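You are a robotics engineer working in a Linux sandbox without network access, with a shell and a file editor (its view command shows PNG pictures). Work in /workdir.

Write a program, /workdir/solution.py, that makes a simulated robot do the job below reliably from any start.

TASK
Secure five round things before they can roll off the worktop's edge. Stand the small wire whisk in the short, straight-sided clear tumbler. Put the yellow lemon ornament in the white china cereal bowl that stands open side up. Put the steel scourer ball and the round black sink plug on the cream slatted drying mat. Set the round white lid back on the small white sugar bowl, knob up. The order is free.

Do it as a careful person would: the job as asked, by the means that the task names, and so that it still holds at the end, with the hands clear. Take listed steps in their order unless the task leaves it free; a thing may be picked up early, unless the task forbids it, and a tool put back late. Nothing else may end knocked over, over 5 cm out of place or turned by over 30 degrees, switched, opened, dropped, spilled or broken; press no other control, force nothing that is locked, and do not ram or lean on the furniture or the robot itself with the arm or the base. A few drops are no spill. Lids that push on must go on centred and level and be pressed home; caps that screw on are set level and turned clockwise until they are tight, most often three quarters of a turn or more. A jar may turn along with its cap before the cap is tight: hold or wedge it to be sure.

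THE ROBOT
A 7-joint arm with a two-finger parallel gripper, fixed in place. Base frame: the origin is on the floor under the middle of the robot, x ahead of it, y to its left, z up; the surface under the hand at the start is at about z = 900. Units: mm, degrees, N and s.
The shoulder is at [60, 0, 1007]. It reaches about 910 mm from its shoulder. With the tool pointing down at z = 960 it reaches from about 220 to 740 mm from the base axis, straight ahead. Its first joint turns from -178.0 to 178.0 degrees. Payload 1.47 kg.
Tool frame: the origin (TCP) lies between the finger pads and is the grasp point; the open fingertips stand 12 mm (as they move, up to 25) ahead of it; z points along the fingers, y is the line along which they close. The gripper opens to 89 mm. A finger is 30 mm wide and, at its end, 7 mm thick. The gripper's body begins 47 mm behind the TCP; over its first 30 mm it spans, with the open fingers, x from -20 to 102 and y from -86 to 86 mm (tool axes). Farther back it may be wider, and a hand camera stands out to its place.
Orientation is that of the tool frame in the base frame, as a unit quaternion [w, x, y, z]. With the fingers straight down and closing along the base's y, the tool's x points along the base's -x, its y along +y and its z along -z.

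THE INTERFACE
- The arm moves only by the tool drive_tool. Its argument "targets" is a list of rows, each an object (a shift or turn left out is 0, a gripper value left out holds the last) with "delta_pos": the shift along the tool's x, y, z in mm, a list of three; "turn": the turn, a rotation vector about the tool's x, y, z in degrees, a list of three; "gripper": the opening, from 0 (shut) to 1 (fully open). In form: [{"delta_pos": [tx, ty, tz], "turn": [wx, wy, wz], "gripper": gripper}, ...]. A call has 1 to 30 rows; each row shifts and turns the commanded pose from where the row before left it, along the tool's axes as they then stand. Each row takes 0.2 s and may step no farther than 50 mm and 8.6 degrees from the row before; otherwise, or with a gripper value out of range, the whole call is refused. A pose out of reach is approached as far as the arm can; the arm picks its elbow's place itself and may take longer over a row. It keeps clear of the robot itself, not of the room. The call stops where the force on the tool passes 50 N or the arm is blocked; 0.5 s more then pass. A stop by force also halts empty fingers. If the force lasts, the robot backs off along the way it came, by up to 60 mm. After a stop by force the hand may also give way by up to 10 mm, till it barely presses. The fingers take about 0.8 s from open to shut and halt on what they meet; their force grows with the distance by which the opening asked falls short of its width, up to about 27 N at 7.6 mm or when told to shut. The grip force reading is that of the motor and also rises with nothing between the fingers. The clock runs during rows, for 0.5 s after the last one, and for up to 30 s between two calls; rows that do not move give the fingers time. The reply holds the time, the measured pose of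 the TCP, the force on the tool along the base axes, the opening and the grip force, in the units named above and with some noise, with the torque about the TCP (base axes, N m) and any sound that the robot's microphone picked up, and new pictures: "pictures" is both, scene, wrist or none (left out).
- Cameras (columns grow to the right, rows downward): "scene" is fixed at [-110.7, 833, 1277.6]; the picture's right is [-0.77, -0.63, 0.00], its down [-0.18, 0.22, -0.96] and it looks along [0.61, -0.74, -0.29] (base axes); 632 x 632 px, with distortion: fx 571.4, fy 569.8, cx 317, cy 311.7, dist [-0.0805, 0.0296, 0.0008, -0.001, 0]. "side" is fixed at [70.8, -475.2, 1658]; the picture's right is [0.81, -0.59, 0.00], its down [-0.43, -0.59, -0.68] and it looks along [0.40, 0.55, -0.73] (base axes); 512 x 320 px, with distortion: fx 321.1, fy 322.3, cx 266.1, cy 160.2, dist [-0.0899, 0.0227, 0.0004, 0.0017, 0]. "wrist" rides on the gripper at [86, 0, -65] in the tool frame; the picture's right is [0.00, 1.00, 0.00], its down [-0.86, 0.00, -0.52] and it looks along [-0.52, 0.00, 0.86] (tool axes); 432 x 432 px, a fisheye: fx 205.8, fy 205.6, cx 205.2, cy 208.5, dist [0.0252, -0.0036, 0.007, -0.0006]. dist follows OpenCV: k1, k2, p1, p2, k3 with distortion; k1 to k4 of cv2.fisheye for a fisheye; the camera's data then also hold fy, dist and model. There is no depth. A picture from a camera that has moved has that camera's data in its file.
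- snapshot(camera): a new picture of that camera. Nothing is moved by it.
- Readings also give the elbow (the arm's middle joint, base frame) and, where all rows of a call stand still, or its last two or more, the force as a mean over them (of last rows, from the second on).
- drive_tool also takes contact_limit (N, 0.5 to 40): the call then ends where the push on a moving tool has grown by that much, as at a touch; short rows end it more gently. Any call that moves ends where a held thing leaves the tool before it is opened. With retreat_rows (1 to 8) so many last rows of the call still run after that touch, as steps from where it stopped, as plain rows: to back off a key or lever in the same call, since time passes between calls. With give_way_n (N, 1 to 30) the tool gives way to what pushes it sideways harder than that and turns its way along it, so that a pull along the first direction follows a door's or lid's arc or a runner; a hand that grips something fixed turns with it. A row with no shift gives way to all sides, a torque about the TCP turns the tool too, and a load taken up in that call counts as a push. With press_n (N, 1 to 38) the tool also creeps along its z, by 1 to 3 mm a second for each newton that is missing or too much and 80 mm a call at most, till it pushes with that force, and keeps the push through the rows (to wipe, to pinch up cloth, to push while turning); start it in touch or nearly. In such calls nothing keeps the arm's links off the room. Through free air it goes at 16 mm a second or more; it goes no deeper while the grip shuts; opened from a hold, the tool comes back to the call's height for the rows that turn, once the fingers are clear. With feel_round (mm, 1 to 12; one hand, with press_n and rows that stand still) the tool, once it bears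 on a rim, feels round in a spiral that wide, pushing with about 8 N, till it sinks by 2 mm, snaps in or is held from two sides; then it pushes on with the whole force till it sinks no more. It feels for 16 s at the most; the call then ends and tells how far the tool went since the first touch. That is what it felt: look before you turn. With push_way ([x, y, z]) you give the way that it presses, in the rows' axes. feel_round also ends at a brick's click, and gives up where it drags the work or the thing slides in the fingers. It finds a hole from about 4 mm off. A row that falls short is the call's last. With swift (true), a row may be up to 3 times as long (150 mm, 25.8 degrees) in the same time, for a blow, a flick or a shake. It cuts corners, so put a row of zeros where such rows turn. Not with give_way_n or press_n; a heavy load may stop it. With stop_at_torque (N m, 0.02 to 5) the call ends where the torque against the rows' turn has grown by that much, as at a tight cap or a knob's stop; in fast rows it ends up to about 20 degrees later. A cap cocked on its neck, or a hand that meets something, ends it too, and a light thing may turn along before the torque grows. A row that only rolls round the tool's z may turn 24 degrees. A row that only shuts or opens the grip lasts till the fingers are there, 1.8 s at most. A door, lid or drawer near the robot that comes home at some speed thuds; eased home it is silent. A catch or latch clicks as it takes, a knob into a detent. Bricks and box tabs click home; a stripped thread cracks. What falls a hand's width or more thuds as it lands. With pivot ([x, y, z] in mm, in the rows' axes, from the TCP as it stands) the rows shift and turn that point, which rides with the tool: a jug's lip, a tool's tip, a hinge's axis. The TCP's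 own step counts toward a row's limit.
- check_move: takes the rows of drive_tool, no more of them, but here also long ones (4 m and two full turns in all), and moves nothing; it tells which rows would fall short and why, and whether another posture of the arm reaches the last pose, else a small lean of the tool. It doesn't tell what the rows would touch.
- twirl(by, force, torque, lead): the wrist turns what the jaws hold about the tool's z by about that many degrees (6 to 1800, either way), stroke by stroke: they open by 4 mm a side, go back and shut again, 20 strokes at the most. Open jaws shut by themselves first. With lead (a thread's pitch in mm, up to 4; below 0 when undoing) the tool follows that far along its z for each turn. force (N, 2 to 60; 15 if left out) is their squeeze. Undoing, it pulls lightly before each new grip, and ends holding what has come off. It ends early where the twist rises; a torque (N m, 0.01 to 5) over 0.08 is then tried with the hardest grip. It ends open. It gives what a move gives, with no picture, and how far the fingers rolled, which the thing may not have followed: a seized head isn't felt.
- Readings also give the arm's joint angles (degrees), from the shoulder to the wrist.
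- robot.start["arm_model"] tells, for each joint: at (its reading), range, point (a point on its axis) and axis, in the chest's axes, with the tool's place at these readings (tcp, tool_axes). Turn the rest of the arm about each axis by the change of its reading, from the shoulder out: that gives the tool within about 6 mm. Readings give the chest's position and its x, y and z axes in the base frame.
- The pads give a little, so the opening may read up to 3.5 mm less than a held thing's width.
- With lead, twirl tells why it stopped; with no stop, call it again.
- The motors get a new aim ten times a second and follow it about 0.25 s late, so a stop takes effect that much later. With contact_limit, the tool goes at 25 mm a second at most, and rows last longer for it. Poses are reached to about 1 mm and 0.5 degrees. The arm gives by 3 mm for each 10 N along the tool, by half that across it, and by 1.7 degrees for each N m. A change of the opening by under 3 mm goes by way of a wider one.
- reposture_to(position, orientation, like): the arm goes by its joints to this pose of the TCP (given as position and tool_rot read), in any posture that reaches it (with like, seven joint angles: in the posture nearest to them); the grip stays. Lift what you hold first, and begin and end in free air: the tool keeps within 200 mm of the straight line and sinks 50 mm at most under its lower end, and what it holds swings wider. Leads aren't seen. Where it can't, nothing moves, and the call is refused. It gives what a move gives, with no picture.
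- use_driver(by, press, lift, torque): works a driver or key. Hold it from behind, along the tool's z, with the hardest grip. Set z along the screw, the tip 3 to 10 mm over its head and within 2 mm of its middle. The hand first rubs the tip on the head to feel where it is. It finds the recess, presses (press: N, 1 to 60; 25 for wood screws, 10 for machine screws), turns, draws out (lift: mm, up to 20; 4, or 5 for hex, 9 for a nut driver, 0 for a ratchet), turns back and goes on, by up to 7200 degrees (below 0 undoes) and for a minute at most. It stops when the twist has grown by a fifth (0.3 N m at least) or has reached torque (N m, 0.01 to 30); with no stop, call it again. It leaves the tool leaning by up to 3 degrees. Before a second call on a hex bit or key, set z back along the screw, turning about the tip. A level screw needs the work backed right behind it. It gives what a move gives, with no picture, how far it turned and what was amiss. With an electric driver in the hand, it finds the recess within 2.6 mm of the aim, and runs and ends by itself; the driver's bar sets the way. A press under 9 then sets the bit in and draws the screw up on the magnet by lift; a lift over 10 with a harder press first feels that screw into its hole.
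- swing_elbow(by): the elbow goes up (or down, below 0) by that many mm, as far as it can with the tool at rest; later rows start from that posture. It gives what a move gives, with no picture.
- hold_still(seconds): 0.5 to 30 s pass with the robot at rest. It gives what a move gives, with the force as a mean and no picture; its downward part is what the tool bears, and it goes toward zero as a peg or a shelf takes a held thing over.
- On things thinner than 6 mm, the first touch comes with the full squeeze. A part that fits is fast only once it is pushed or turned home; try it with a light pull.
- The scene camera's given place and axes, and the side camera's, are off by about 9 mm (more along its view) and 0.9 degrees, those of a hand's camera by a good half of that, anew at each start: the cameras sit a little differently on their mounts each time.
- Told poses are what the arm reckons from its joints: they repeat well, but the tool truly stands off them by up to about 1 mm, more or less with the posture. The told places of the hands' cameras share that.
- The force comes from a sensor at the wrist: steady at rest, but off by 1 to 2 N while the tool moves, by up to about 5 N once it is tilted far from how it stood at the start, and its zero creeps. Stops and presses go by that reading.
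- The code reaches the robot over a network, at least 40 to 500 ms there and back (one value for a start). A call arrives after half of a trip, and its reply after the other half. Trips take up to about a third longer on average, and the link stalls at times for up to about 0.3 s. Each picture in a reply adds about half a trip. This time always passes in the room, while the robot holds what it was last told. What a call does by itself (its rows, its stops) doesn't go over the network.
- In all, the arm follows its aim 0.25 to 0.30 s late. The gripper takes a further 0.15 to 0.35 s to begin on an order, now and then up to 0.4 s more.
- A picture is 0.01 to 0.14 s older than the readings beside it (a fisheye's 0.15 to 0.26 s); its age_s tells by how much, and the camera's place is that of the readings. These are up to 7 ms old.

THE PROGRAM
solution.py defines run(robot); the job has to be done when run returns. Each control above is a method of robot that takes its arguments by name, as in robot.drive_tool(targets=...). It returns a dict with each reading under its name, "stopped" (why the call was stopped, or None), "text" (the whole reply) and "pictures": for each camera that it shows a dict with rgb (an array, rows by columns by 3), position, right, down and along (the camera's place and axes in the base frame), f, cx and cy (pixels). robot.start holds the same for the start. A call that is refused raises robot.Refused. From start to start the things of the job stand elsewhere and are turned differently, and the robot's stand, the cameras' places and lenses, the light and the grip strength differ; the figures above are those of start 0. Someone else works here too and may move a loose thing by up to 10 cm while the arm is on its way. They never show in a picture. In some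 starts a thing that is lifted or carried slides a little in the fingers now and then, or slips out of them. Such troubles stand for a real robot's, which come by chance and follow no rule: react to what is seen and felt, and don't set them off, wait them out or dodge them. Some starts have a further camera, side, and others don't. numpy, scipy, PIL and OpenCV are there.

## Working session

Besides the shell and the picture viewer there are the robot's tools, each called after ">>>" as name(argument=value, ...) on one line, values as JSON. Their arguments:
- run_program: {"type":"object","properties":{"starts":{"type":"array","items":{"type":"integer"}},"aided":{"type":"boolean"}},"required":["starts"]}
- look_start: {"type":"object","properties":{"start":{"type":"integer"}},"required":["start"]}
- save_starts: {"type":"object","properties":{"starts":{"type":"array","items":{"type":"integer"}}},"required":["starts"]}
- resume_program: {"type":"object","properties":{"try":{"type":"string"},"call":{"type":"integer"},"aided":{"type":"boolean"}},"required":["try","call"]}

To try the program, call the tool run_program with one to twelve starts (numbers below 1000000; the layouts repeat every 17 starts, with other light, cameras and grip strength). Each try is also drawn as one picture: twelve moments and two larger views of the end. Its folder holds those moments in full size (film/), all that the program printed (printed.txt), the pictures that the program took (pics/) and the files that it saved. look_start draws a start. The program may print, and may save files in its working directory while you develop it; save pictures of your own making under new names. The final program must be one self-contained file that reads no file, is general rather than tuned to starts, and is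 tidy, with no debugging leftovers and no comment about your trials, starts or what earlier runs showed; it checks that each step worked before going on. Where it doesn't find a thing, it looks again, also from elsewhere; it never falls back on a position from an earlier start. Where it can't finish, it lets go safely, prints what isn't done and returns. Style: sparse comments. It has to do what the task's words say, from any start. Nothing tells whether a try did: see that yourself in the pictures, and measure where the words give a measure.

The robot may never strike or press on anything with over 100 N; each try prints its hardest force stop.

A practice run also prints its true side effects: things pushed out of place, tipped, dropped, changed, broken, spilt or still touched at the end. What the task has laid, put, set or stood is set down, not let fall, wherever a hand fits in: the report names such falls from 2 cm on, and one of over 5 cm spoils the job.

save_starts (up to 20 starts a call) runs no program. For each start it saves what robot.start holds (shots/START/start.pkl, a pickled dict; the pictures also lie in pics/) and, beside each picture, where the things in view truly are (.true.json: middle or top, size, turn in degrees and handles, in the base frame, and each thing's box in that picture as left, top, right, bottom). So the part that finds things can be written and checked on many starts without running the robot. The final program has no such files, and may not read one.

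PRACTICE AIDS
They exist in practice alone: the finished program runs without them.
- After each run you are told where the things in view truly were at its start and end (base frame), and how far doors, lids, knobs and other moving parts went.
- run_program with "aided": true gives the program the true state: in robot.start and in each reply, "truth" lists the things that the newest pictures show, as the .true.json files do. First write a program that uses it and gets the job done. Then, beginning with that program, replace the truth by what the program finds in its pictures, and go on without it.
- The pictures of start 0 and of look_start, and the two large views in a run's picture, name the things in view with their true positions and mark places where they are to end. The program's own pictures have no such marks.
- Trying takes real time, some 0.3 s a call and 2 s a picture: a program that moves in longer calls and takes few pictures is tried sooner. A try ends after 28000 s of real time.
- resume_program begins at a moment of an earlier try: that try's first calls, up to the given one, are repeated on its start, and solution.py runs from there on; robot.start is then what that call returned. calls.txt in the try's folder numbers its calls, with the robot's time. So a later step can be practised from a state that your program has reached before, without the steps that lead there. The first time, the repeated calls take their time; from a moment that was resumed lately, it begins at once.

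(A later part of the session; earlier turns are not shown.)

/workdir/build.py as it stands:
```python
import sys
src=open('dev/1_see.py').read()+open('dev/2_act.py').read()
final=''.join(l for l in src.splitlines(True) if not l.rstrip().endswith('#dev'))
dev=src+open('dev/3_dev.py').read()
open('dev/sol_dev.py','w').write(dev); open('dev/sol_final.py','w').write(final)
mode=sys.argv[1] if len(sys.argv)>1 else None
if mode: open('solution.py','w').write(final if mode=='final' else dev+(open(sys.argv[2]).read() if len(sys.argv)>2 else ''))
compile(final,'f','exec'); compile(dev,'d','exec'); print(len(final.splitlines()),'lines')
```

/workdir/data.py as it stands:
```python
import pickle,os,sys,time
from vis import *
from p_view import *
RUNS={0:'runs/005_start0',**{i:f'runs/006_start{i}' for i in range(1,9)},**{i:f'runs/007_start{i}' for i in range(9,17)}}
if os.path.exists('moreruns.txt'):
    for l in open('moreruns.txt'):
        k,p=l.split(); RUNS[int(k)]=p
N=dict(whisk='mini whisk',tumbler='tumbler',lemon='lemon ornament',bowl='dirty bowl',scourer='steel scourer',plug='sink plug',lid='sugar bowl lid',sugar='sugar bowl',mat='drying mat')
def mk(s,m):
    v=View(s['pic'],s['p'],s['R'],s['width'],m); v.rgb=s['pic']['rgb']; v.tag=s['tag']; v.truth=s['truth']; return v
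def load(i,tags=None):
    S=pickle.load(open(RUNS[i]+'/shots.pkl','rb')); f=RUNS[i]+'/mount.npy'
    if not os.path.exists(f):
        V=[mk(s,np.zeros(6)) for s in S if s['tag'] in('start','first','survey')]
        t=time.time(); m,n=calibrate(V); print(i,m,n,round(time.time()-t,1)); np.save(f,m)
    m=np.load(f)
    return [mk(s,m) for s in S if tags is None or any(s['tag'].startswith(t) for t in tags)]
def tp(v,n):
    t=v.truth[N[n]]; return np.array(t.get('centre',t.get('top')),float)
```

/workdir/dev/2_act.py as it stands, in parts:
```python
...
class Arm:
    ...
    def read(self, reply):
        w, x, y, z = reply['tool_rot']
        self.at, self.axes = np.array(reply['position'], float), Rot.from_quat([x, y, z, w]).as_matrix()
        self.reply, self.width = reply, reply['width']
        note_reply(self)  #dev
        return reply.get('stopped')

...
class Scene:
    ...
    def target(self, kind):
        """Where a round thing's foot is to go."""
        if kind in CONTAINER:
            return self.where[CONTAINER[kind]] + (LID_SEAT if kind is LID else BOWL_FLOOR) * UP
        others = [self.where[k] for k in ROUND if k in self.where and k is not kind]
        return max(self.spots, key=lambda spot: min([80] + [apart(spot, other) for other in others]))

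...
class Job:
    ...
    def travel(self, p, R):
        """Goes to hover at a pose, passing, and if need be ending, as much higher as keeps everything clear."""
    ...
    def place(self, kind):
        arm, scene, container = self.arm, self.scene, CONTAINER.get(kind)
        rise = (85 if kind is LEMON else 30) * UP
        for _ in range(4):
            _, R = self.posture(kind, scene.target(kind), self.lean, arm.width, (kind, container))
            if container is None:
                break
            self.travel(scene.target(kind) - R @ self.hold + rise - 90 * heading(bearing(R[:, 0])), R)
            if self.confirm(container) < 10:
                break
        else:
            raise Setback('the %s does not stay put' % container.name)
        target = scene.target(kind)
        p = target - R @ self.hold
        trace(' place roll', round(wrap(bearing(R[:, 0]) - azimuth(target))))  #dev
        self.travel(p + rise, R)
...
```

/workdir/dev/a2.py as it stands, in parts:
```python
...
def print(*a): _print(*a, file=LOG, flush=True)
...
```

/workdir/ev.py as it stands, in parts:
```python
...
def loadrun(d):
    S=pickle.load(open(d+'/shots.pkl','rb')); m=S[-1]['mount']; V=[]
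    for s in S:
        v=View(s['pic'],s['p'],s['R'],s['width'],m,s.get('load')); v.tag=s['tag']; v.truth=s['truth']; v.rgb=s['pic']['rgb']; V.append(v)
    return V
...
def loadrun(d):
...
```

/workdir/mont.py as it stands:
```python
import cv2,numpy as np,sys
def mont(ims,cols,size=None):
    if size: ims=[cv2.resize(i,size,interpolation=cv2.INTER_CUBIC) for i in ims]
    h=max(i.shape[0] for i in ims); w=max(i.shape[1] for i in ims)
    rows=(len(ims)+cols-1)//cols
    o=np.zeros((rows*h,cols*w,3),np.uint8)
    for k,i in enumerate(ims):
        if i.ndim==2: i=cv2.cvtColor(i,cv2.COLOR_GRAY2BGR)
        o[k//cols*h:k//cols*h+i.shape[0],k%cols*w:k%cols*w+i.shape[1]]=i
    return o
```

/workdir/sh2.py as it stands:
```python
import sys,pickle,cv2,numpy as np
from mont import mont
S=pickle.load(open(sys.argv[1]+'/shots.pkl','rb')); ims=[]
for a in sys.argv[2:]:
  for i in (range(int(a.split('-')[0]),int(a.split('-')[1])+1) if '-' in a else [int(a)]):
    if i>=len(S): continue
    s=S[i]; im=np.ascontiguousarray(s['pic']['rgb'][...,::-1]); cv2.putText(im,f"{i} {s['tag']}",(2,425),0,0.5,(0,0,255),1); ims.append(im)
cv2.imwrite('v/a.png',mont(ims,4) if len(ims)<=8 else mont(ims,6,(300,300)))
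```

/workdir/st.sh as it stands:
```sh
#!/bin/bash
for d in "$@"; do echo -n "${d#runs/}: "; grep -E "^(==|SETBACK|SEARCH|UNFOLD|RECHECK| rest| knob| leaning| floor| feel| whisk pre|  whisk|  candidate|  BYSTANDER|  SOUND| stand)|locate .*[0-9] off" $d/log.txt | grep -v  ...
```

>>> run_program(starts=[40,45,56,57,58,59], aided=true)

```text
start 40: the program ran to its end; ended at 486 s after 253 calls; force stops 0; side effects: none; picture: runs/015_start40/film.png
truly, at the start (base frame, mm): mini whisk middle [477.0, 207.0, 908.0], turned -87.0 degrees; tumbler middle [630.0, 93.0, 946.0], turned 102.0 degrees; lemon ornament middle [486.0, 35.0, 923.0], turned 36.0 degrees; dirty bowl top [756.0, -72.0, 908.0], turned -103.0 degrees; steel scourer middle [380.0, -50.0, 917.0], turned -90.0 degrees; drying mat top [590.0, 350.0, 914.0], turned -90.0 degrees; sink plug middle [393.0, -239.0, 916.0], turned 173.0 degrees; sugar bowl lid middle [466.0, -380.0, 918.0], turned 27.0 degrees; sugar bowl middle [503.0, -145.0, 932.0], turned -99.0 degrees
truly, at the end (base frame, mm): mini whisk middle [653.0, 103.0, 982.0], turned 152.0 degrees; tumbler middle [630.0, 93.0, 946.0], turned 102.0 degrees; lemon ornament middle [759.0, -71.0, 931.0], turned 107.0 degrees; dirty bowl top [756.0, -72.0, 908.0], turned -103.0 degrees; steel scourer middle [546.0, 307.0, 931.0]; drying mat top [590.0, 350.0, 914.0], turned -90.0 degrees; sink plug middle [469.0, 323.0, 928.0], turned -150.0 degrees; sugar bowl lid middle [502.0, -145.0, 976.0], turned 4.0 degrees; sugar bowl middle [503.0, -145.0, 932.0], turned -99.0 degrees; bottle cap middle [780.0, 76.0, 1096.0], turned -90.0 degrees; chopping board middle [717.0, 265.0, 977.0], turned -90.0 degrees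; bowl middle [716.0, 314.0, 949.0], turned -90.0 degrees; drink bottle middle [780.0, 76.0, 1002.0], turned -90.0 degrees; tulip glass middle [554.0, 431.0, 980.0], turned -90.0 degrees; mat slat middle [651.0, 374.0, 908.0], turned to -0.0 degrees (shut 0.0, open 178.0); stone drying mat middle [596.0, 374.0, 908.0], turned -90.0 degrees
truly, parts that move: mat slat turns from 0 (shut) to 178 (open) degrees: 1.6 at the start, 1.6 to 1.6 on the way, 1.6 at the end; mat slat turns from 0 (shut) to 178 (open) degrees: 1.6 at the start, 1.6 to 1.6 on the way, 1.6 at the end; mat slat turns from 0 (shut) to 178 (open) degrees: 0.1 at the start, 0 to 0.1 on the way, 0 at the end; mat slat turns from 0 (shut) to 178 (open) degrees: -0.1 at the start, -0.1 to -0 on the way, -0 at the end; pull spout slides from 0 (shut) to 5 (open) mm: -0 at the start, -0 to -0 on the way, -0 at the end; spray bottle trigger turns from 0 (shut) to 20 (open) degrees: -0 at the start, -0 to -0 on the way, -0 at the end; mat slat turns from 0 (shut) to 178 (open) degrees: -0.1 at the start, -0.1 to -0 on the way, -0 at the end
SETBACK the scourer slipped out
SETBACK the sink plug slipped out
SETBACK the fingers met something on the way to the sink plug
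SETBACK the lemon slipped out
SETBACK the lid slipped out

start 45: the program ran to its end; ended at 447 s after 225 calls; force stops 0; side effects: none; picture: runs/015_start45/film.png
truly, at the start (base frame, mm): mini whisk middle [261.0, 484.0, 908.0], turned -42.0 degrees; tumbler middle [477.0, 513.0, 946.0], turned -163.0 degrees; lemon ornament middle [322.0, 246.0, 923.0], turned -114.0 degrees; dirty bowl top [621.0, 405.0, 908.0], turned -104.0 degrees; steel scourer middle [456.0, 315.0, 917.0], turned 81.0 degrees; drying mat top [240.0, 665.0, 914.0], turned -45.0 degrees; sink plug middle [427.0, 106.0, 916.0], turned 177.0 degrees; sugar bowl lid middle [655.0, 14.0, 918.0], turned 129.0 degrees; sugar bowl middle [603.0, 176.0, 932.0], turned -154.0 degrees
truly, at the end (base frame, mm): mini whisk middle [475.0, 538.0, 982.0], turned -175.0 degrees; tumbler middle [477.0, 513.0, 946.0], turned -163.0 degrees; lemon ornament middle [622.0, 407.0, 931.0], turned -143.0 degrees; dirty bowl top [621.0, 405.0, 908.0], turned -104.0 degrees; steel scourer middle [171.0, 551.0, 930.0]; drying mat top [240.0, 665.0, 914.0], turned -45.0 degrees; sink plug middle [251.0, 590.0, 929.0], turned -142.0 degrees; sugar bowl lid middle [603.0, 177.0, 976.0], turned 122.0 degrees; sugar bowl middle [603.0, 176.0, 932.0], turned -154.0 degrees; chopping board middle [390.0, 695.0, 977.0], turned -45.0 degrees; bottle cap middle [568.0, 606.0, 1096.0], turned -45.0 degrees; bowl middle [354.0, 729.0, 949.0], turned -45.0 degrees; tulip glass middle [157.0, 697.0, 980.0], turned -45.0 degrees; stone drying mat middle [228.0, 686.0, 908.0], turned -45.0 degrees; mat slat middle [189.0, 648.0, 908.0], turned to 0.0 degrees (shut 0.0, open 178.0); drink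 bottle middle [568.0, 606.0, 1002.0], turned -45.0 degrees
truly, parts that move: mat slat turns from 0 (shut) to 178 (open) degrees: 1.6 at the start, 1.6 to 1.6 on the way, 1.6 at the end; mat slat turns from 0 (shut) to 178 (open) degrees: 1.6 at the start, 1.6 to 1.6 on the way, 1.6 at the end; mat slat turns from 0 (shut) to 178 (open) degrees: 0.1 at the start, 0 to 0.1 on the way, 0 at the end; mat slat turns from 0 (shut) to 178 (open) degrees: -0.1 at the start, -0.1 to -0 on the way, -0 at the end; pull spout slides from 0 (shut) to 5 (open) mm: -0 at the start, -0 to -0 on the way, -0 at the end; mat slat turns from 0 (shut) to 178 (open) degrees: 1.6 at the start, -0 to 1.6 on the way, 0 at the end; mat slat turns from 0 (shut) to 178 (open) degrees: -0 at the start, -0 to -0 on the way, -0 at the end; cutlery drawer slides from 0 (shut) to 420 (open) mm: 0 at the start, 0 to 0 on the way, 0 at the end
SETBACK the scourer slipped out
SETBACK the sink plug slipped out
SETBACK the lemon slipped out
SETBACK the lid slipped out

start 56: the program ran to its end; ended at 503 s after 243 calls; force stops 0; side effects: none; picture: runs/015_start56/film.png
truly, at the start (base frame, mm): mini whisk middle [477.0, 307.0, 908.0], turned -87.0 degrees; tumbler middle [587.0, 184.0, 946.0], turned -76.0 degrees; lemon ornament middle [450.0, 157.0, 923.0], turned -27.0 degrees; dirty bowl top [770.0, -37.0, 908.0], turned 78.0 degrees; steel scourer middle [493.0, -27.0, 917.0], turned 169.0 degrees; drying mat top [590.0, 450.0, 914.0], turned -90.0 degrees; sink plug middle [388.0, -115.0, 916.0], turned 79.0 degrees; sugar bowl lid middle [378.0, -323.0, 918.0], turned 8.0 degrees; sugar bowl middle [507.0, -157.0, 932.0], turned -170.0 degrees
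truly, at the end (base frame, mm): mini whisk middle [581.0, 208.0, 982.0], turned -166.0 degrees; tumbler middle [587.0, 184.0, 946.0], turned -76.0 degrees; lemon ornament middle [770.0, -37.0, 931.0], turned -65.0 degrees; dirty bowl top [770.0, -37.0, 908.0], turned 78.0 degrees; steel scourer middle [542.0, 397.0, 931.0]; drying mat top [590.0, 450.0, 914.0], turned -90.0 degrees; sink plug middle [462.0, 423.0, 928.0], turned 90.0 degrees; sugar bowl lid middle [507.0, -157.0, 976.0], turned 20.0 degrees; sugar bowl middle [507.0, -157.0, 932.0], turned -170.0 degrees; bottle cap middle [780.0, 176.0, 1096.0], turned -90.0 degrees; drink bottle middle [780.0, 176.0, 1002.0], turned -90.0 degrees; chopping board middle [717.0, 365.0, 977.0], turned -90.0 degrees; bowl middle [716.0, 414.0, 949.0], turned -90.0 degrees; pull spout middle [930.0, -20.0, 1119.0], slid to -0.0 (shut 0.0, open 5.0); cereal bowl middle [770.0, -37.0, 934.0], turned 78.0 degrees; mat slat middle [651.0, 474.0, 908.0], turned to -0.0 degrees (shut 0.0, open 178.0)
truly, parts that move: mat slat turns from 0 (shut) to 178 (open) degrees: 1.6 at the start, 1.6 to 1.6 on the way, 1.6 at the end; mat slat turns from 0 (shut) to 178 (open) degrees: 1.6 at the start, 1.6 to 1.6 on the way, 1.6 at the end; mat slat turns from 0 (shut) to 178 (open) degrees: 0.1 at the start, 0 to 0.1 on the way, 0 at the end; pull spout slides from 0 (shut) to 5 (open) mm: -0 at the start, -0 to -0 on the way, -0 at the end; spray bottle trigger turns from 0 (shut) to 20 (open) degrees: -0 at the start, -0 to -0 on the way, -0 at the end; mat slat turns from 0 (shut) to 178 (open) degrees: -0.1 at the start, -0.1 to 1.6 on the way, -0 at the end; mat slat turns from 0 (shut) to 178 (open) degrees: -0.1 at the start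, -0.1 to -0 on the way, -0 at the end
SETBACK the scourer slipped out
SETBACK the sink plug slipped out
SETBACK the lemon slipped out
SETBACK the lemon slipped out
SETBACK the lid slipped out

start 57: the program ran to its end; ended at 1093 s after 504 calls; force stops 0; side effects: none; picture: runs/015_start57/film.png
truly, at the start (base frame, mm): mini whisk middle [477.0, 207.0, 908.0], turned -87.0 degrees; tumbler middle [630.0, 93.0, 946.0], turned 102.0 degrees; lemon ornament middle [486.0, 35.0, 923.0], turned 36.0 degrees; dirty bowl top [756.0, -72.0, 908.0], turned -103.0 degrees; steel scourer middle [380.0, -50.0, 917.0], turned -90.0 degrees; drying mat top [590.0, 350.0, 914.0], turned -90.0 degrees; sink plug middle [393.0, -239.0, 916.0], turned 173.0 degrees; sugar bowl lid middle [466.0, -380.0, 918.0], turned 27.0 degrees; sugar bowl middle [503.0, -145.0, 932.0], turned -99.0 degrees; mat slat middle [432.0, 374.0, 907.0], turned to 1.6 degrees (shut 0.0, open 178.0)
truly, at the end (base frame, mm): mini whisk middle [478.0, 207.0, 908.0], turned -87.0 degrees; tumbler middle [630.0, 93.0, 946.0], turned 102.0 degrees; lemon ornament middle [757.0, -72.0, 931.0], turned 97.0 degrees; dirty bowl top [756.0, -72.0, 908.0], turned -103.0 degrees; steel scourer middle [462.0, 199.0, 926.0]; drying mat top [590.0, 350.0, 914.0], turned -90.0 degrees; sink plug middle [546.0, 292.0, 929.0], turned -91.0 degrees; sugar bowl lid middle [502.0, -145.0, 976.0], turned 59.0 degrees; sugar bowl middle [503.0, -145.0, 932.0], turned -99.0 degrees; bottle cap middle [780.0, 76.0, 1096.0], turned -90.0 degrees; chopping board middle [717.0, 265.0, 977.0], turned -90.0 degrees; bowl middle [716.0, 314.0, 949.0], turned -90.0 degrees; drink bottle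 middle [780.0, 76.0, 1002.0], turned -90.0 degrees; tulip glass middle [554.0, 431.0, 980.0], turned -90.0 degrees; mat slat middle [651.0, 374.0, 908.0], turned to -0.1 degrees (shut 0.0, open 178.0); stone drying mat middle [596.0, 374.0, 908.0], turned -90.0 degrees
truly, parts that move: mat slat turns from 0 (shut) to 178 (open) degrees: 1.6 at the start, -0.1 to 1.6 on the way, -0.1 at the end; mat slat turns from 0 (shut) to 178 (open) degrees: 1.6 at the start, 1.6 to 1.6 on the way, 1.6 at the end; mat slat turns from 0 (shut) to 178 (open) degrees: 1.6 at the start, 1.6 to 1.6 on the way, 1.6 at the end; mat slat turns from 0 (shut) to 178 (open) degrees: 0.1 at the start, 0 to 0.1 on the way, 0 at the end; mat slat turns from 0 (shut) to 178 (open) degrees: -0.1 at the start, -0.1 to -0 on the way, -0.1 at the end; pull spout slides from 0 (shut) to 5 (open) mm: -0 at the start, -0 to -0 on the way, -0 at the end; spray bottle trigger turns from 0 (shut) to 20 (open) degrees: -0 at the start, -0 to -0 on the way, -0 at the end; start button slides from 0 (shut) to 2 (open) mm: -0 at the start, -0 to -0 on the way, -0 at the end
SETBACK the scourer slipped out
SETBACK the sink plug slipped out
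SETBACK the fingers met something on the way to the sink plug
SETBACK the fingers met something on the way to the sink plug
SETBACK the fingers met something on the way to the sink plug
SETBACK the fingers met something on the way to the sink plug
SETBACK the sink plug slipped out
SETBACK the lemon slipped out
SETBACK the lid slipped out
SETBACK the whisk is not to be seen clearly
Not done: the scourer is not secured, as the scourer was not found.
Not done: the whisk is not secured, as the whisk was not found.

start 58: the program ran to its end; ended at 734 s after 292 calls; force stops 0; side effects: none; picture: runs/015_start58/film.png
truly, at the start (base frame, mm): mini whisk middle [477.0, 207.0, 908.0], turned -87.0 degrees; tumbler middle [508.0, -100.0, 946.0], turned -139.0 degrees; lemon ornament middle [421.0, 91.0, 923.0], turned -38.0 degrees; dirty bowl top [698.0, -98.0, 908.0], turned -176.0 degrees; steel scourer middle [361.0, -43.0, 917.0], turned -2.0 degrees; drying mat top [590.0, 350.0, 914.0], turned -90.0 degrees; sink plug middle [354.0, -227.0, 916.0], turned -144.0 degrees; sugar bowl lid middle [409.0, -383.0, 918.0], turned -72.0 degrees; sugar bowl middle [546.0, -215.0, 932.0], turned -91.0 degrees
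truly, at the end (base frame, mm): mini whisk middle [496.0, -78.0, 982.0], turned -151.0 degrees; tumbler middle [508.0, -100.0, 946.0], turned -139.0 degrees; lemon ornament middle [701.0, -97.0, 931.0], turned -54.0 degrees; dirty bowl top [698.0, -98.0, 908.0], turned -176.0 degrees; steel scourer middle [544.0, 295.0, 931.0]; drying mat top [590.0, 350.0, 914.0], turned -90.0 degrees; sink plug middle [464.0, 316.0, 928.0], turned -139.0 degrees; sugar bowl lid middle [547.0, -212.0, 976.0], turned -76.0 degrees; sugar bowl middle [546.0, -213.0, 932.0], turned -93.0 degrees; bottle cap middle [780.0, 76.0, 1096.0], turned -90.0 degrees; chopping board middle [717.0, 265.0, 977.0], turned -90.0 degrees; bowl middle [716.0, 314.0, 949.0], turned -90.0 degrees; drink bottle middle [780.0, 76.0, 1002.0], turned -90.0 degrees; tulip glass middle [554.0, 431.0, 980.0], turned -90.0 degrees; mat slat middle [651.0, 374.0, 908.0], turned to -0.0 degrees (shut 0.0, open 178.0); stone drying mat middle [596.0, 374.0, 908.0], turned -90.0 degrees
truly, parts that move: mat slat turns from 0 (shut) to 178 (open) degrees: 1.6 at the start, 1.6 to 1.6 on the way, 1.6 at the end; mat slat turns from 0 (shut) to 178 (open) degrees: 1.6 at the start, 1.6 to 1.6 on the way, 1.6 at the end; mat slat turns from 0 (shut) to 178 (open) degrees: 0.1 at the start, 0 to 0.1 on the way, 0 at the end; mat slat turns from 0 (shut) to 178 (open) degrees: -0.1 at the start, -0.1 to -0 on the way, -0 at the end; pull spout slides from 0 (shut) to 5 (open) mm: -0 at the start, -0 to -0 on the way, -0 at the end; spray bottle trigger turns from 0 (shut) to 20 (open) degrees: -0 at the start, -0 to -0 on the way, -0 at the end; mat slat turns from 0 (shut) to 178 (open) degrees: -0.1 at the start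, -0.1 to -0 on the way, -0 at the end; mat slat turns from 0 (shut) to 178 (open) degrees: -0.1 at the start, -0.1 to 1.6 on the way, -0 at the end
SETBACK the scourer slipped out
SETBACK the sink plug slipped out
SETBACK the lemon slipped out
SETBACK the lid slipped out
SETBACK the whisk is not to be seen clearly
SETBACK the fingers did not get down beside the whisk

start 59: the program ran to its end; ended at 594 s after 253 calls; force stops 0; side effects: gourd broken; picture: runs/015_start59/film.png
truly, at the start (base frame, mm): mini whisk middle [367.0, 520.0, 908.0], turned -42.0 degrees; tumbler middle [543.0, 348.0, 946.0], turned 26.0 degrees; lemon ornament middle [581.0, 485.0, 923.0], turned 57.0 degrees; dirty bowl top [751.0, 413.0, 908.0], turned 34.0 degrees; steel scourer middle [465.0, 258.0, 917.0], turned 66.0 degrees; drying mat top [346.0, 700.0, 914.0], turned -45.0 degrees; sink plug middle [629.0, 41.0, 916.0], turned 52.0 degrees; sugar bowl lid middle [828.0, 42.0, 918.0], turned 70.0 degrees; sugar bowl middle [727.0, 207.0, 932.0], turned -141.0 degrees
truly, at the end (base frame, mm): mini whisk middle [537.0, 373.0, 982.0], turned -163.0 degrees; tumbler middle [541.0, 348.0, 946.0], turned 25.0 degrees; lemon ornament middle [13060.0, -2441.0, -59982.0], turned 71.0 degrees; dirty bowl top [752.0, 413.0, 908.0], turned 34.0 degrees; steel scourer middle [361.0, 630.0, 931.0]; drying mat top [346.0, 700.0, 914.0], turned -45.0 degrees; sink plug middle [283.0, 593.0, 928.0], turned 61.0 degrees; sugar bowl lid middle [727.0, 207.0, 976.0], turned 92.0 degrees; sugar bowl middle [727.0, 207.0, 932.0], turned -141.0 degrees; tulip glass middle [263.0, 732.0, 980.0], turned -45.0 degrees; mat slat middle [256.0, 644.0, 907.0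], turned to 1.6 degrees (shut 0.0, open 178.0); mat slat middle [217.0, 605.0, 907.0], turned to 1.6 degrees (shut 0.0, open 178.0); mat slat middle [295.0, 683.0, 908.0], turned to 0.0 degrees (shut 0.0, open 178.0); stone drying mat middle [334.0, 722.0, 908.0], turned -45.0 degrees; chopping board middle [496.0, 730.0, 977.0], turned -45.0 degrees; bowl middle [461.0, 764.0, 949.0], turned -45.0 degrees
truly, parts that move: mat slat turns from 0 (shut) to 178 (open) degrees: 1.6 at the start, 1.6 to 1.6 on the way, 1.6 at the end; mat slat turns from 0 (shut) to 178 (open) degrees: 1.6 at the start, 1.6 to 1.6 on the way, 1.6 at the end; mat slat turns from 0 (shut) to 178 (open) degrees: 0.1 at the start, 0 to 0.1 on the way, 0 at the end; mat slat turns from 0 (shut) to 178 (open) degrees: 1.6 at the start, -0 to 1.6 on the way, 1.6 at the end; mat slat turns from 0 (shut) to 178 (open) degrees: -0.1 at the start, -0.1 to -0 on the way, -0 at the end; pull spout slides from 0 (shut) to 5 (open) mm: -0 at the start, -0 to -0 on the way, -0 at the end
SETBACK the scourer slipped out
SETBACK the sink plug slipped out
SETBACK the lemon slipped out
SETBACK the lid slipped out
Not done: the lemon is not secured, as the lemon was not found.
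```

```bash
cd /workdir && N=70 ./st.sh runs/015_start5[789] | cut -c1-1700; grep -h DROPPED runs/015_start5[789]/log.txt | cut -c1-150; grep -A12 "DROPPED scourer" runs/015_start57/log.txt | grep "shot\|locate"; grep -B3 -A3 "DROPPED lemon" runs/015_start59/log.txt | cut -c1-140; grep -A14 "== whisk" runs/015_start58/log.txt | grep "shot\|whisk"|head -8
```

```text
015_start57: =scourer|SETBACK the scourer slipped out|=scourer|locate scourer 0.26 [499. 241.] 29.4 off [0.6 1.6]|SEARCH scourer|locate scourer 0.35 [497. 236.] 33.0 off [-1.4 -2.8]|locate scourer 0.41 [ 391. -238.] 3.3 off [-106.5 -477.3]|locate scourer 0.38 [ 392. -238.] 5.1 off [-105.8 -476.8]|=plug|UNFOLD [44.7, -55.5, -36.6, 123.5, -41.9, 94.1, 47.5]|SETBACK the sink plug slipped out|=plug|locate sink plug 0.24 [496. 240.] 141.8 off [-21.3 250.2]|SEARCH sink plug|locate sink plug 0.26 [513. -10.] 111.5 off [-4.1 -0.5]|locate sink plug 0.35 [ 657. -574.] 35.2 off [ 140.2 -563.5]|SETBACK the fingers met something on the way to the sink plug|=plug|SETBACK the fingers met something on the way to the sink plug|=plug|SETBACK the fingers met something on the way to the sink plug|=plug|SETBACK the fingers met something on the way to the sink plug|=plug|SETBACK the sink plug slipped out|=plug|r 0.2|=lemon|SETBACK the lemon slipped out|=lemon|r 0.2|=lid|SETBACK the lid slipped out|=lid|locate lid 0.24 [329. -56.] 106.9 off [-120.3  240.8]|SEARCH lid|r 0.9|knob True 0.1|=whisk|SEARCH whisk|c False [(0.09, 'off [ 92. 147.]'), (0.07, 'off [ 130. -893.]'), (0.07|w 0.13 0.21|w 0.1 0.15|w 0.08 0.1|w 0.06 0.11|c True [(0.05, 'off [62. 49.]'), (0.03, 'off [ 86. 137.]'), (0.02, 'of|w 0.09 0.17|w 0.09 0.19|w 0.11 0.23|w 0.1 0.15|w 0.12 0.21|w 0.09 0.15|w 0.05 0.13|w 0.06 0.11|w 0.17 0.19|w 0.16 0.22|w 0.08 0.17|w 0.22 0.22|w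 0.09 0.14|w 0.21 0.21|w 0.09 0.17|w 0.21 0.21|w 0.08 0.18|w 0.23 0.22|w 0.07 0.14|w 0.24 0.23|SETBACK the whisk is not to be seen clearly|=whisk|SEARCH whisk|w 0.1 0.14|
015_start58: =scourer|SETBACK the scourer slipped out|=scourer|locate scourer 0.41 [473. 177.] 18.7 off [ 3.4 -0.7]|SEARCH scourer|r -4.4|=plug|SETBACK the sink plug slipped out|=plug|r 0.2|=lemon|SETBACK the lemon slipped out|=lemon|r -0.1|=lid|SETBACK the lid slipped out|=lid|r 7.1|feel stop|r -0.3|knob True 1.7|=whisk|SEARCH whisk|c False [(0.16, 'off [-86. 413.]'), (0.16, 'off [-10.   3.]'), (0.11, |w 0.16 0.27|UNFOLD [-77.9, -35.7, 119.3, 75.7, 35.6, 71.5, -18.7]|w 0.1 0.18|w 0.26 0.27|w 0.11 0.17|w 0.24 0.28|w 0.11 0.11|w 0.24 0.27|w 0.11 0.11|w 0.23 0.27|w 0.09 0.18|w 0.23 0.28|SETBACK the whisk is not to be seen clearly|=whisk|SEARCH whisk|w 0.25 0.38|w 0.29 0.37|pre 35 0.33|SETBACK the fingers did not get down beside the whisk|=whisk|w 0.27 0.38|pre 35 0.38|floor 1.5|stand roll -47|r 2.7|leaning 0.57|
015_start59: =scourer|SETBACK the scourer slipped out|=scourer|r 2.4|=plug|SETBACK the sink plug slipped out|=plug|r -3.8|=lemon|SETBACK the lemon slipped out|=lemon|locate lemon 0.0 [523. 214.] 215.0 off [-12537.1   2655. ]|SEARCH lemon|locate lemon 0.0 [731. 580.] 221.0 off [-12329.3   3020.8]|=lid|SETBACK the lid slipped out|=lid|r -0.1|knob True 0.6|=whisk|SEARCH whisk|c False [(0.2, 'off [-5.  -8.1]'), (0.14, 'off [-232.6  230.9]'), (0.1|w 0.32 0.42|w 0.33 0.42|pre 35 0.39|floor 1.1|stand roll -107|r 1.3|leaning 0.65|
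DROPPED scourer 13 17 [525.5, 252.3, 993.6] {'name': 'steel scourer', 'centre': [498.0, 239.0, 930.0], 'corners': [[537.0, 239.0, 942.0], [522.0, 270.
DROPPED sink plug 12 22 [489.8, 99.3, 1020.6] {'name': 'sink plug', 'centre': [517.0, -10.0, 935.0], 'size': [81.0, 81.0, 32.0], 'yaw': -85.0, 'tilt':
DROPPED lemon 5 7 [675.6, -107.9, 1026.5] {'name': 'lemon ornament', 'centre': [637.0, -83.0, 923.0], 'size': [69.0, 69.0, 46.0], 'yaw': 65.0, 'tilt':
DROPPED lid 7 8 [417.2, -116.0, 1034.7] {'name': 'sugar bowl lid', 'centre': [449.0, -297.0, 918.0], 'size': [78.0, 78.0, 36.0], 'yaw': 43.0, 'tilt': 
DROPPED scourer 6 13 [478.6, 158.5, 994.2] {'name': 'steel scourer', 'centre': [470.0, 178.0, 923.0], 'corners': [[508.0, 167.0, 921.0], [457.0, 216.0
DROPPED sink plug 13 15 [467.9, 316.0, 1001.8] {'name': 'sink plug', 'centre': [446.0, 238.0, 928.0], 'size': [81.0, 81.0, 32.0], 'yaw': -115.0, 'tilt
DROPPED lemon 6 8 [612.9, -84.0, 1045.9] {'name': 'lemon ornament', 'centre': [578.0, -74.0, 923.0], 'size': [69.0, 69.0, 46.0], 'yaw': -24.0, 'tilt':
DROPPED lid 6 7 [467.4, -179.0, 1055.9] {'name': 'sugar bowl lid', 'centre': [461.0, -194.0, 918.0], 'size': [78.0, 78.0, 36.0], 'yaw': -53.0, 'tilt':
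DROPPED scourer 1 12 [438.1, 350.6, 975.5] {'name': 'steel scourer', 'centre': [427.0, 326.0, 918.0], 'corners': [[449.0, 358.0, 928.0], [404.0, 354.0
DROPPED sink plug 13 19 [363.5, 483.9, 1052.0] {'name': 'sink plug', 'centre': [397.0, 442.0, 921.0], 'size': [81.0, 81.0, 32.0], 'yaw': 74.0, 'tilt':
DROPPED lemon 5 5 [675.4, 366.3, 1026.8] {'name': 'lemon ornament', 'centre': [13060.0, -2441.0, -59982.0], 'size': [69.0, 69.0, 46.0], 'yaw': 71.0, '
DROPPED lid 2 7 [717.4, 120.3, 1036.7] {'name': 'sugar bowl lid', 'centre': [786.0, 81.0, 918.0], 'size': [78.0, 78.0, 36.0], 'yaw': 81.0, 'tilt': 0, 
 shot 12 pick
  locate scourer 0.26 [499. 241.] 29.4 off [0.6 1.6]
 go 273.9 [582.3 485.4 959. ] err [ 0.1  0.4 -0.2] 0.1 F [0.1, 0.1, -1.0] w 69.2 24.5 J [47, 28, -5, 93, 5, 26, -3] 
  true [581.0, 485.0, 948.0] 0 [925.0, 971.0]
 go 275.5 [ 582.3  485.5 1026.9] err [-0.2 -0.1 -0.4] 0.1 F [-0.5, 0.2, -0.6] w 68.8 23.4 J [47, 24, -5, 87, 3, 36, -2] 
DROPPED lemon 5 5 [675.4, 366.3, 1026.8] {'name': 'lemon ornament', 'centre': [13060.0, -2441.0, -59982.0], 'size': [69.0, 69.0, 46.0], 'yaw
 go 281.9 [ 675.3  366.5 1026.9] err [ 0.1 -0.2 -0.1] 0.3 F [-0.3, -0.2, -0.1] w 0.0 20.1 J [40, 26, -12, 85, 8, 37, -4] dropped
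SETBACK the lemon slipped out
 grip 89 88.7 0.0 
== whisk 437.1
SEARCH whisk
 shot 41 search_whisk/overlook
  whisk 0.16 0.27 [425.3 753.4 906. ] 258.0 off [-58.7 540.4]
 shot 42 pick_whisk
  whisk 0.1 0.18 [354.1 698.8 906. ] 86.0 off [-129.9  485.8]
== whisk 622.0
SEARCH whisk
```

```bash
cd /workdir && grep -A45 "DROPPED sink" runs/015_start57/log.txt | grep "shot" | head -5; grep -n "shot\|SETBACK\|  spot sink\|close" runs/015_start57/log.txt | sed -n 14,70p | cut -c1-100 | tr '\n' '|'; python - <<'E'
import pickle,cv2,numpy as np,sys
sys.path.insert(0,'/workdir')
from mont import mont
ims=[]
for d,ii in (('015_start57',[12,13,14]),('015_start58',[12,41,42])):
    S=pickle.load(open('/workdir/runs/'+d+'/shots.pkl','rb'))
    for i in ii:
        im=np.ascontiguousarray(S[i]['pic']['rgb'][...,::-1]); cv2.putText(im,f"{d} {i}",(2,425),0,0.5,(0,0,255),1); ims.append(im)
cv2.imwrite('/workdir/v/a.png',mont(ims,3))
E
```

```text
 shot 38 pick
 shot 39 pick/search/overlook
 shot 40 pick/search/overlook
 shot 41 pick/search/sweep
 shot 42 pick/search/sweep
48:  close (array([374.5, -49.1, 900. ]), 'off [-5.5  0.9]')|58:SETBACK the scourer slipped out|66: shot 12 pick|71: shot 13 pick/search/overlook|73: shot 14 pick/search/overlook|77: shot 15 pick/search/sweep|79: shot 16 pick/search/sweep|81: shot 17 pick/search/sweep|83: shot 18 pick/search/sweep|85: shot 19 pick/search/sweep|87: shot 20 pick/search/sweep|89: shot 21 pick/search/sweep|91: shot 22 pick/search/sweep|96: shot 23 pick/search/overlook|98: shot 24 pick/search/overlook|102: shot 25 pick/search/sweep|104: shot 26 pick/search/sweep|106: shot 27 pick/search/sweep|108: shot 28 pick/search/sweep|110: shot 29 pick/search/sweep|112: shot 30 pick/search/sweep|114: shot 31 pick/search/sweep|116: shot 32 pick/search/sweep|118: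 shot 33 pick/search/sweep|123: shot 34 pick/search/overlook|125: shot 35 pick/search/overlook|133: shot 36 pick|134:  spot sink plug [ 391.6 -238.3  900. ] off [-1.4  0.7]|137: shot 37 pick|138:  close (array([ 391.7, -238.8,  900. ]), 'off [-1.3  0.2]')|148:SETBACK the sink plug slipped out|156: shot 38 pick|161: shot 39 pick/search/overlook|163: shot 40 pick/search/overlook|167: shot 41 pick/search/sweep|169: shot 42 pick/search/sweep|171: shot 43 pick/search/sweep|173: shot 44 pick/search/sweep|175: shot 45 pick/search/sweep|177: shot 46 pick/search/sweep|179: shot 47 pick/search/sweep|181: shot 48 pick/search/sweep|183:  spot sink plug [ 655.9 -608.7  900. ] off [ 138.9 -598.7]|186: shot 49 pick/search/overlook|188: shot 50 pick/search/overlook|192: shot 51 pick/search/sweep|194: shot 52 pick/search/sweep|196: shot 53 pick/search/sweep|198: shot 54 pick/search/sweep|200: shot 55 pick/search/sweep|202: shot 56 pick/search/sweep|204: shot 57 pick/search/sweep|206: shot 58 pick/search/sweep|208: shot 59 pick/search/sweep|210:  spot sink plug [505.1  -2.  900. ] off [-11.9   8. ]|213: shot 60 pick/search/overlook|215: shot 61 pick/search/overlook|
```

View /workdir/v/a.png

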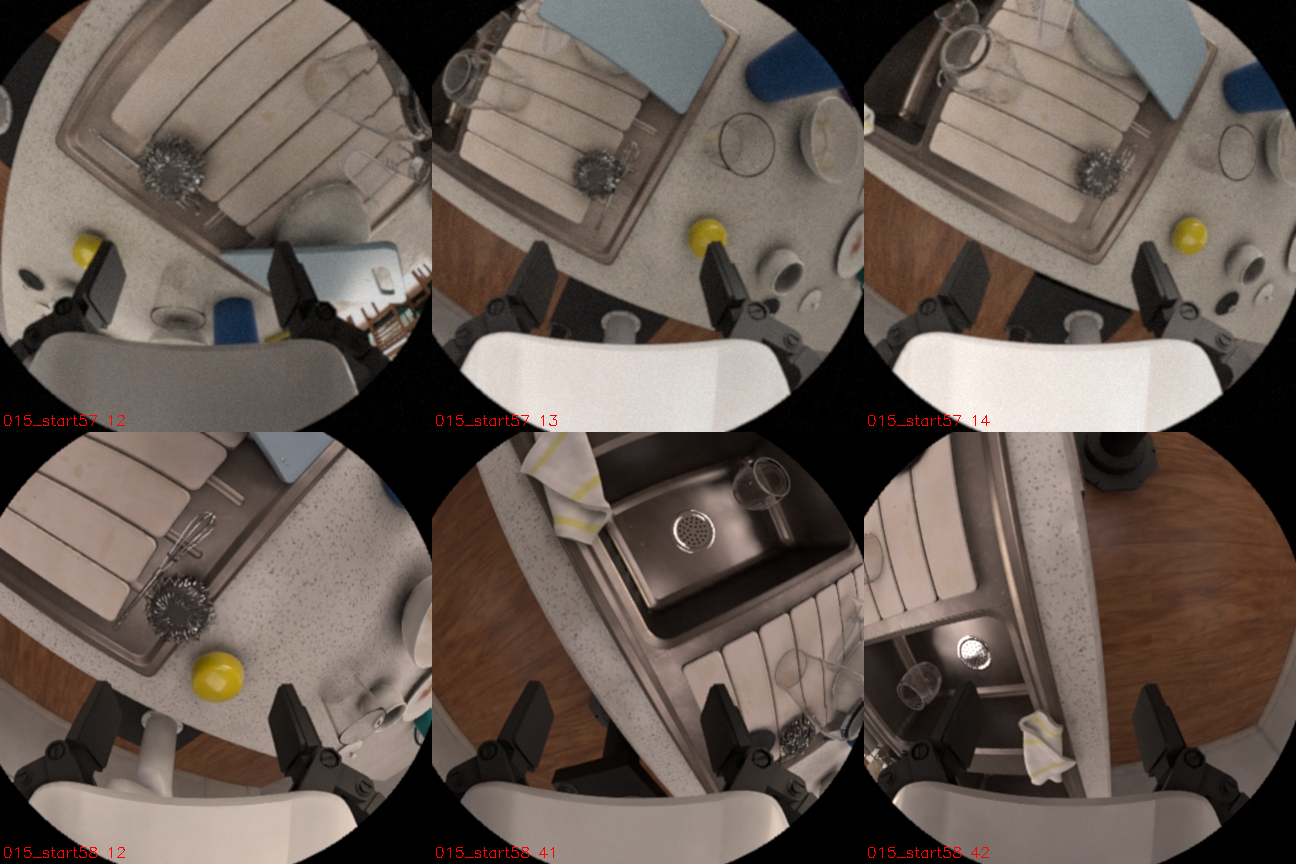

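```bash
cd /workdir && grep -n -B8 -A6 "DROPPED lemon" runs/015_start59/log.txt | grep -n "shot\|SOUND"; grep -n "SOUND" runs/015_start59/log.txt; ls runs/015_start59 runs/015_start59/film; grep -n " 27[5-9]\.\| 28[0-3]\." runs/015_start59/calls.txt | cut -c1-250; grep -A30 "DROPPED lemon" runs/015_start59/log.txt | grep shot | head -3
```

```text
1:172- shot 26 pick
runs/015_start59:
calls.txt
film
film.png
log.txt
pics
printed.txt
shots.pkl
solution.py

runs/015_start59/film:
00_0s.png
01_27s.png
02_81s.png
03_104s.png
04_135s.png
05_171s.png
06_206s.png
07_256s.png
08_316s.png
09_393s.png
10_503s.png
11_594s.png
119:119 275.5 s drive_tool
120:120 278.1 s drive_tool
121:121 279.7 s drive_tool
122:122 281.9 s drive_tool
 shot 27 pick
 shot 28 pick/search/overlook
 shot 29 pick/search/overlook
```

```bash
cd /workdir && python sh2.py runs/015_start59 25 26 28 29; cp v/a.png v/b.png; python - <<'E'
import sys; sys.path.insert(0,'/workdir')
from ev import *
V=loadrun('runs/015_start59'); 
print(V[28].truth.keys())
E
```

```text
dict_keys(['mini whisk', 'tumbler', 'lemon ornament', 'dirty bowl', 'steel scourer', 'drying mat', 'sink plug', 'sugar bowl lid', 'sugar bowl', 'mat slat', 'tulip glass', 'side plate', 'mug', 'cereal bowl', 'bottle cap', 'drink bottle', 'chopping board', 'bowl', 'stone drying mat', 'clear scoop', 'pull spout', 'washing-up liquid', 'fork'])
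```

View /workdir/v/b.png

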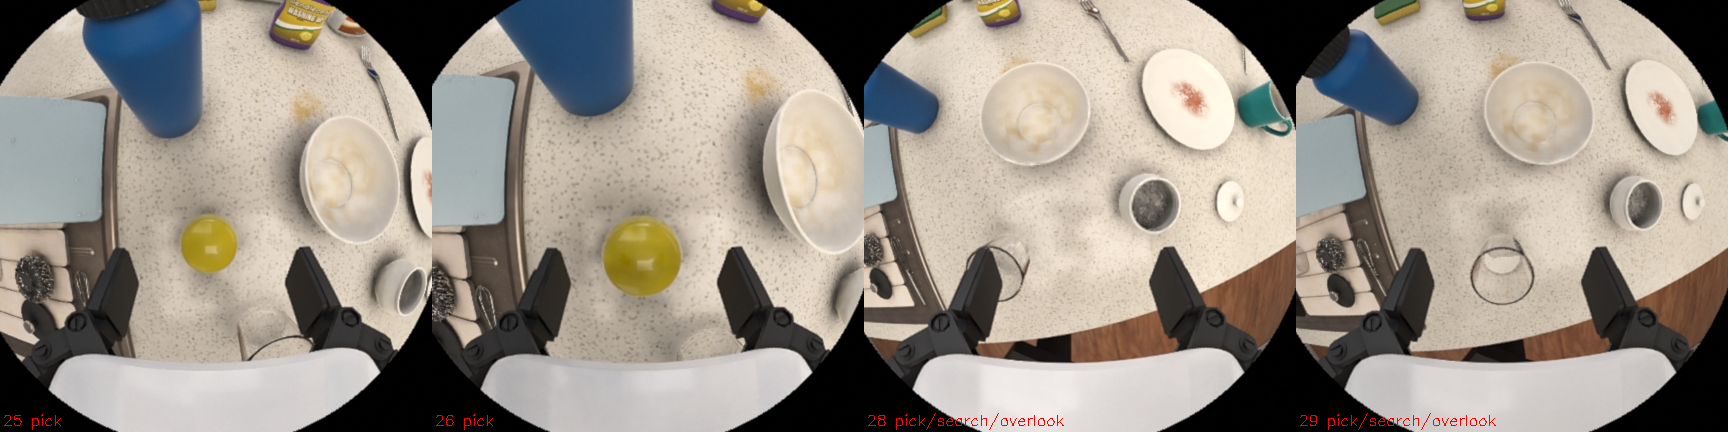

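```bash
cd /workdir && sed -i 's/rise - 90 \* heading(bearing(R\[:, 0\])), R)/rise - short * heading(bearing(R[:, 0])), R)/' dev/2_act.py && python - <<'E'
p='/workdir/dev/2_act.py'; s=open(p).read()
a='''            self.travel(scene.target(kind) - R @ self.hold + rise - short'''
s=s.replace(a,"            short = container.radius + kind.radius + 6\n"+a); open(p,'w').write(s)
E
python build.py; cat t30.py; nproc
```

```text
1250 lines
from ev import *
from multiprocessing import Pool
cv2.setNumThreads(1)
def one(d):
    V=loadrun(d); sc=Scene(V[1:10]); sc.map_fixtures(V[1:10]); out=[]
    for k in ROUND:
        f=tfoot(V[9],k); s=ring_map(V[1:10],k,sc.settle(sc.grid,k)+k.level*UP,2.0)*sc.workable(sc.grid); near=apart(sc.grid,f)
        fs=s*(near>25); j=np.unravel_index(fs.argmax(),fs.shape)
        out.append((d,-1,k.name,'survey',s[near<8].max(),fs.max(),sc.grid[j][:2].round()))
    for i,v in enumerate(V[10:70],10):
        if 'sweep' in v.tag or 'survey' in v.tag: continue
        for k in ROUND:
            f=tfoot(v,k)
            if f is None or f[2]<890 or f[2]>960 or 915<f[2]<955 or (k is SUGAR and tfoot(v,LID)[2]>940): continue
            if not (v.shows(f+k.level*UP,k.radius) and v.slant(f+k.level*UP)<0.6): continue
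            pts=square(f,160,2.0,f[2]); s=ring_map([v],k,pts+k.level*UP,2.0)*sc.workable(pts); near=apart(pts,f)
            fs=s*(near>25); j=np.unravel_index(fs.argmax(),fs.shape)
            out.append((d,i,k.name,'close',s[near<8].max(),fs.max(),pts[j][:2].round()))
    return out
if __name__=='__main__':
    R=sum(Pool(2).map(one,ALL),[]); pickle.dump(R,open('t30.pkl','wb'))
    for k in ROUND:
        for m in ('survey','close'):
            r=[x for x in R if x[2]==k.name and x[3]==m]; t=np.array([x[4] for x in r]); f=np.array([x[5] for x in r])
            print(k.name.ljust(12),k.sure,m.ljust(7),len(r),'true',np.percentile(t,[0,2,10,50]).round(2),'false',np.percentile(f,[50,90,98,100]).round(2), [(x[0][5:],x[1]) for x in sorted(r,key=lambda x:x[4])[:2]],[(x[0][5:],x[1]) for x in sorted(r,key=lambda x:-x[5])[:1]])
2
```

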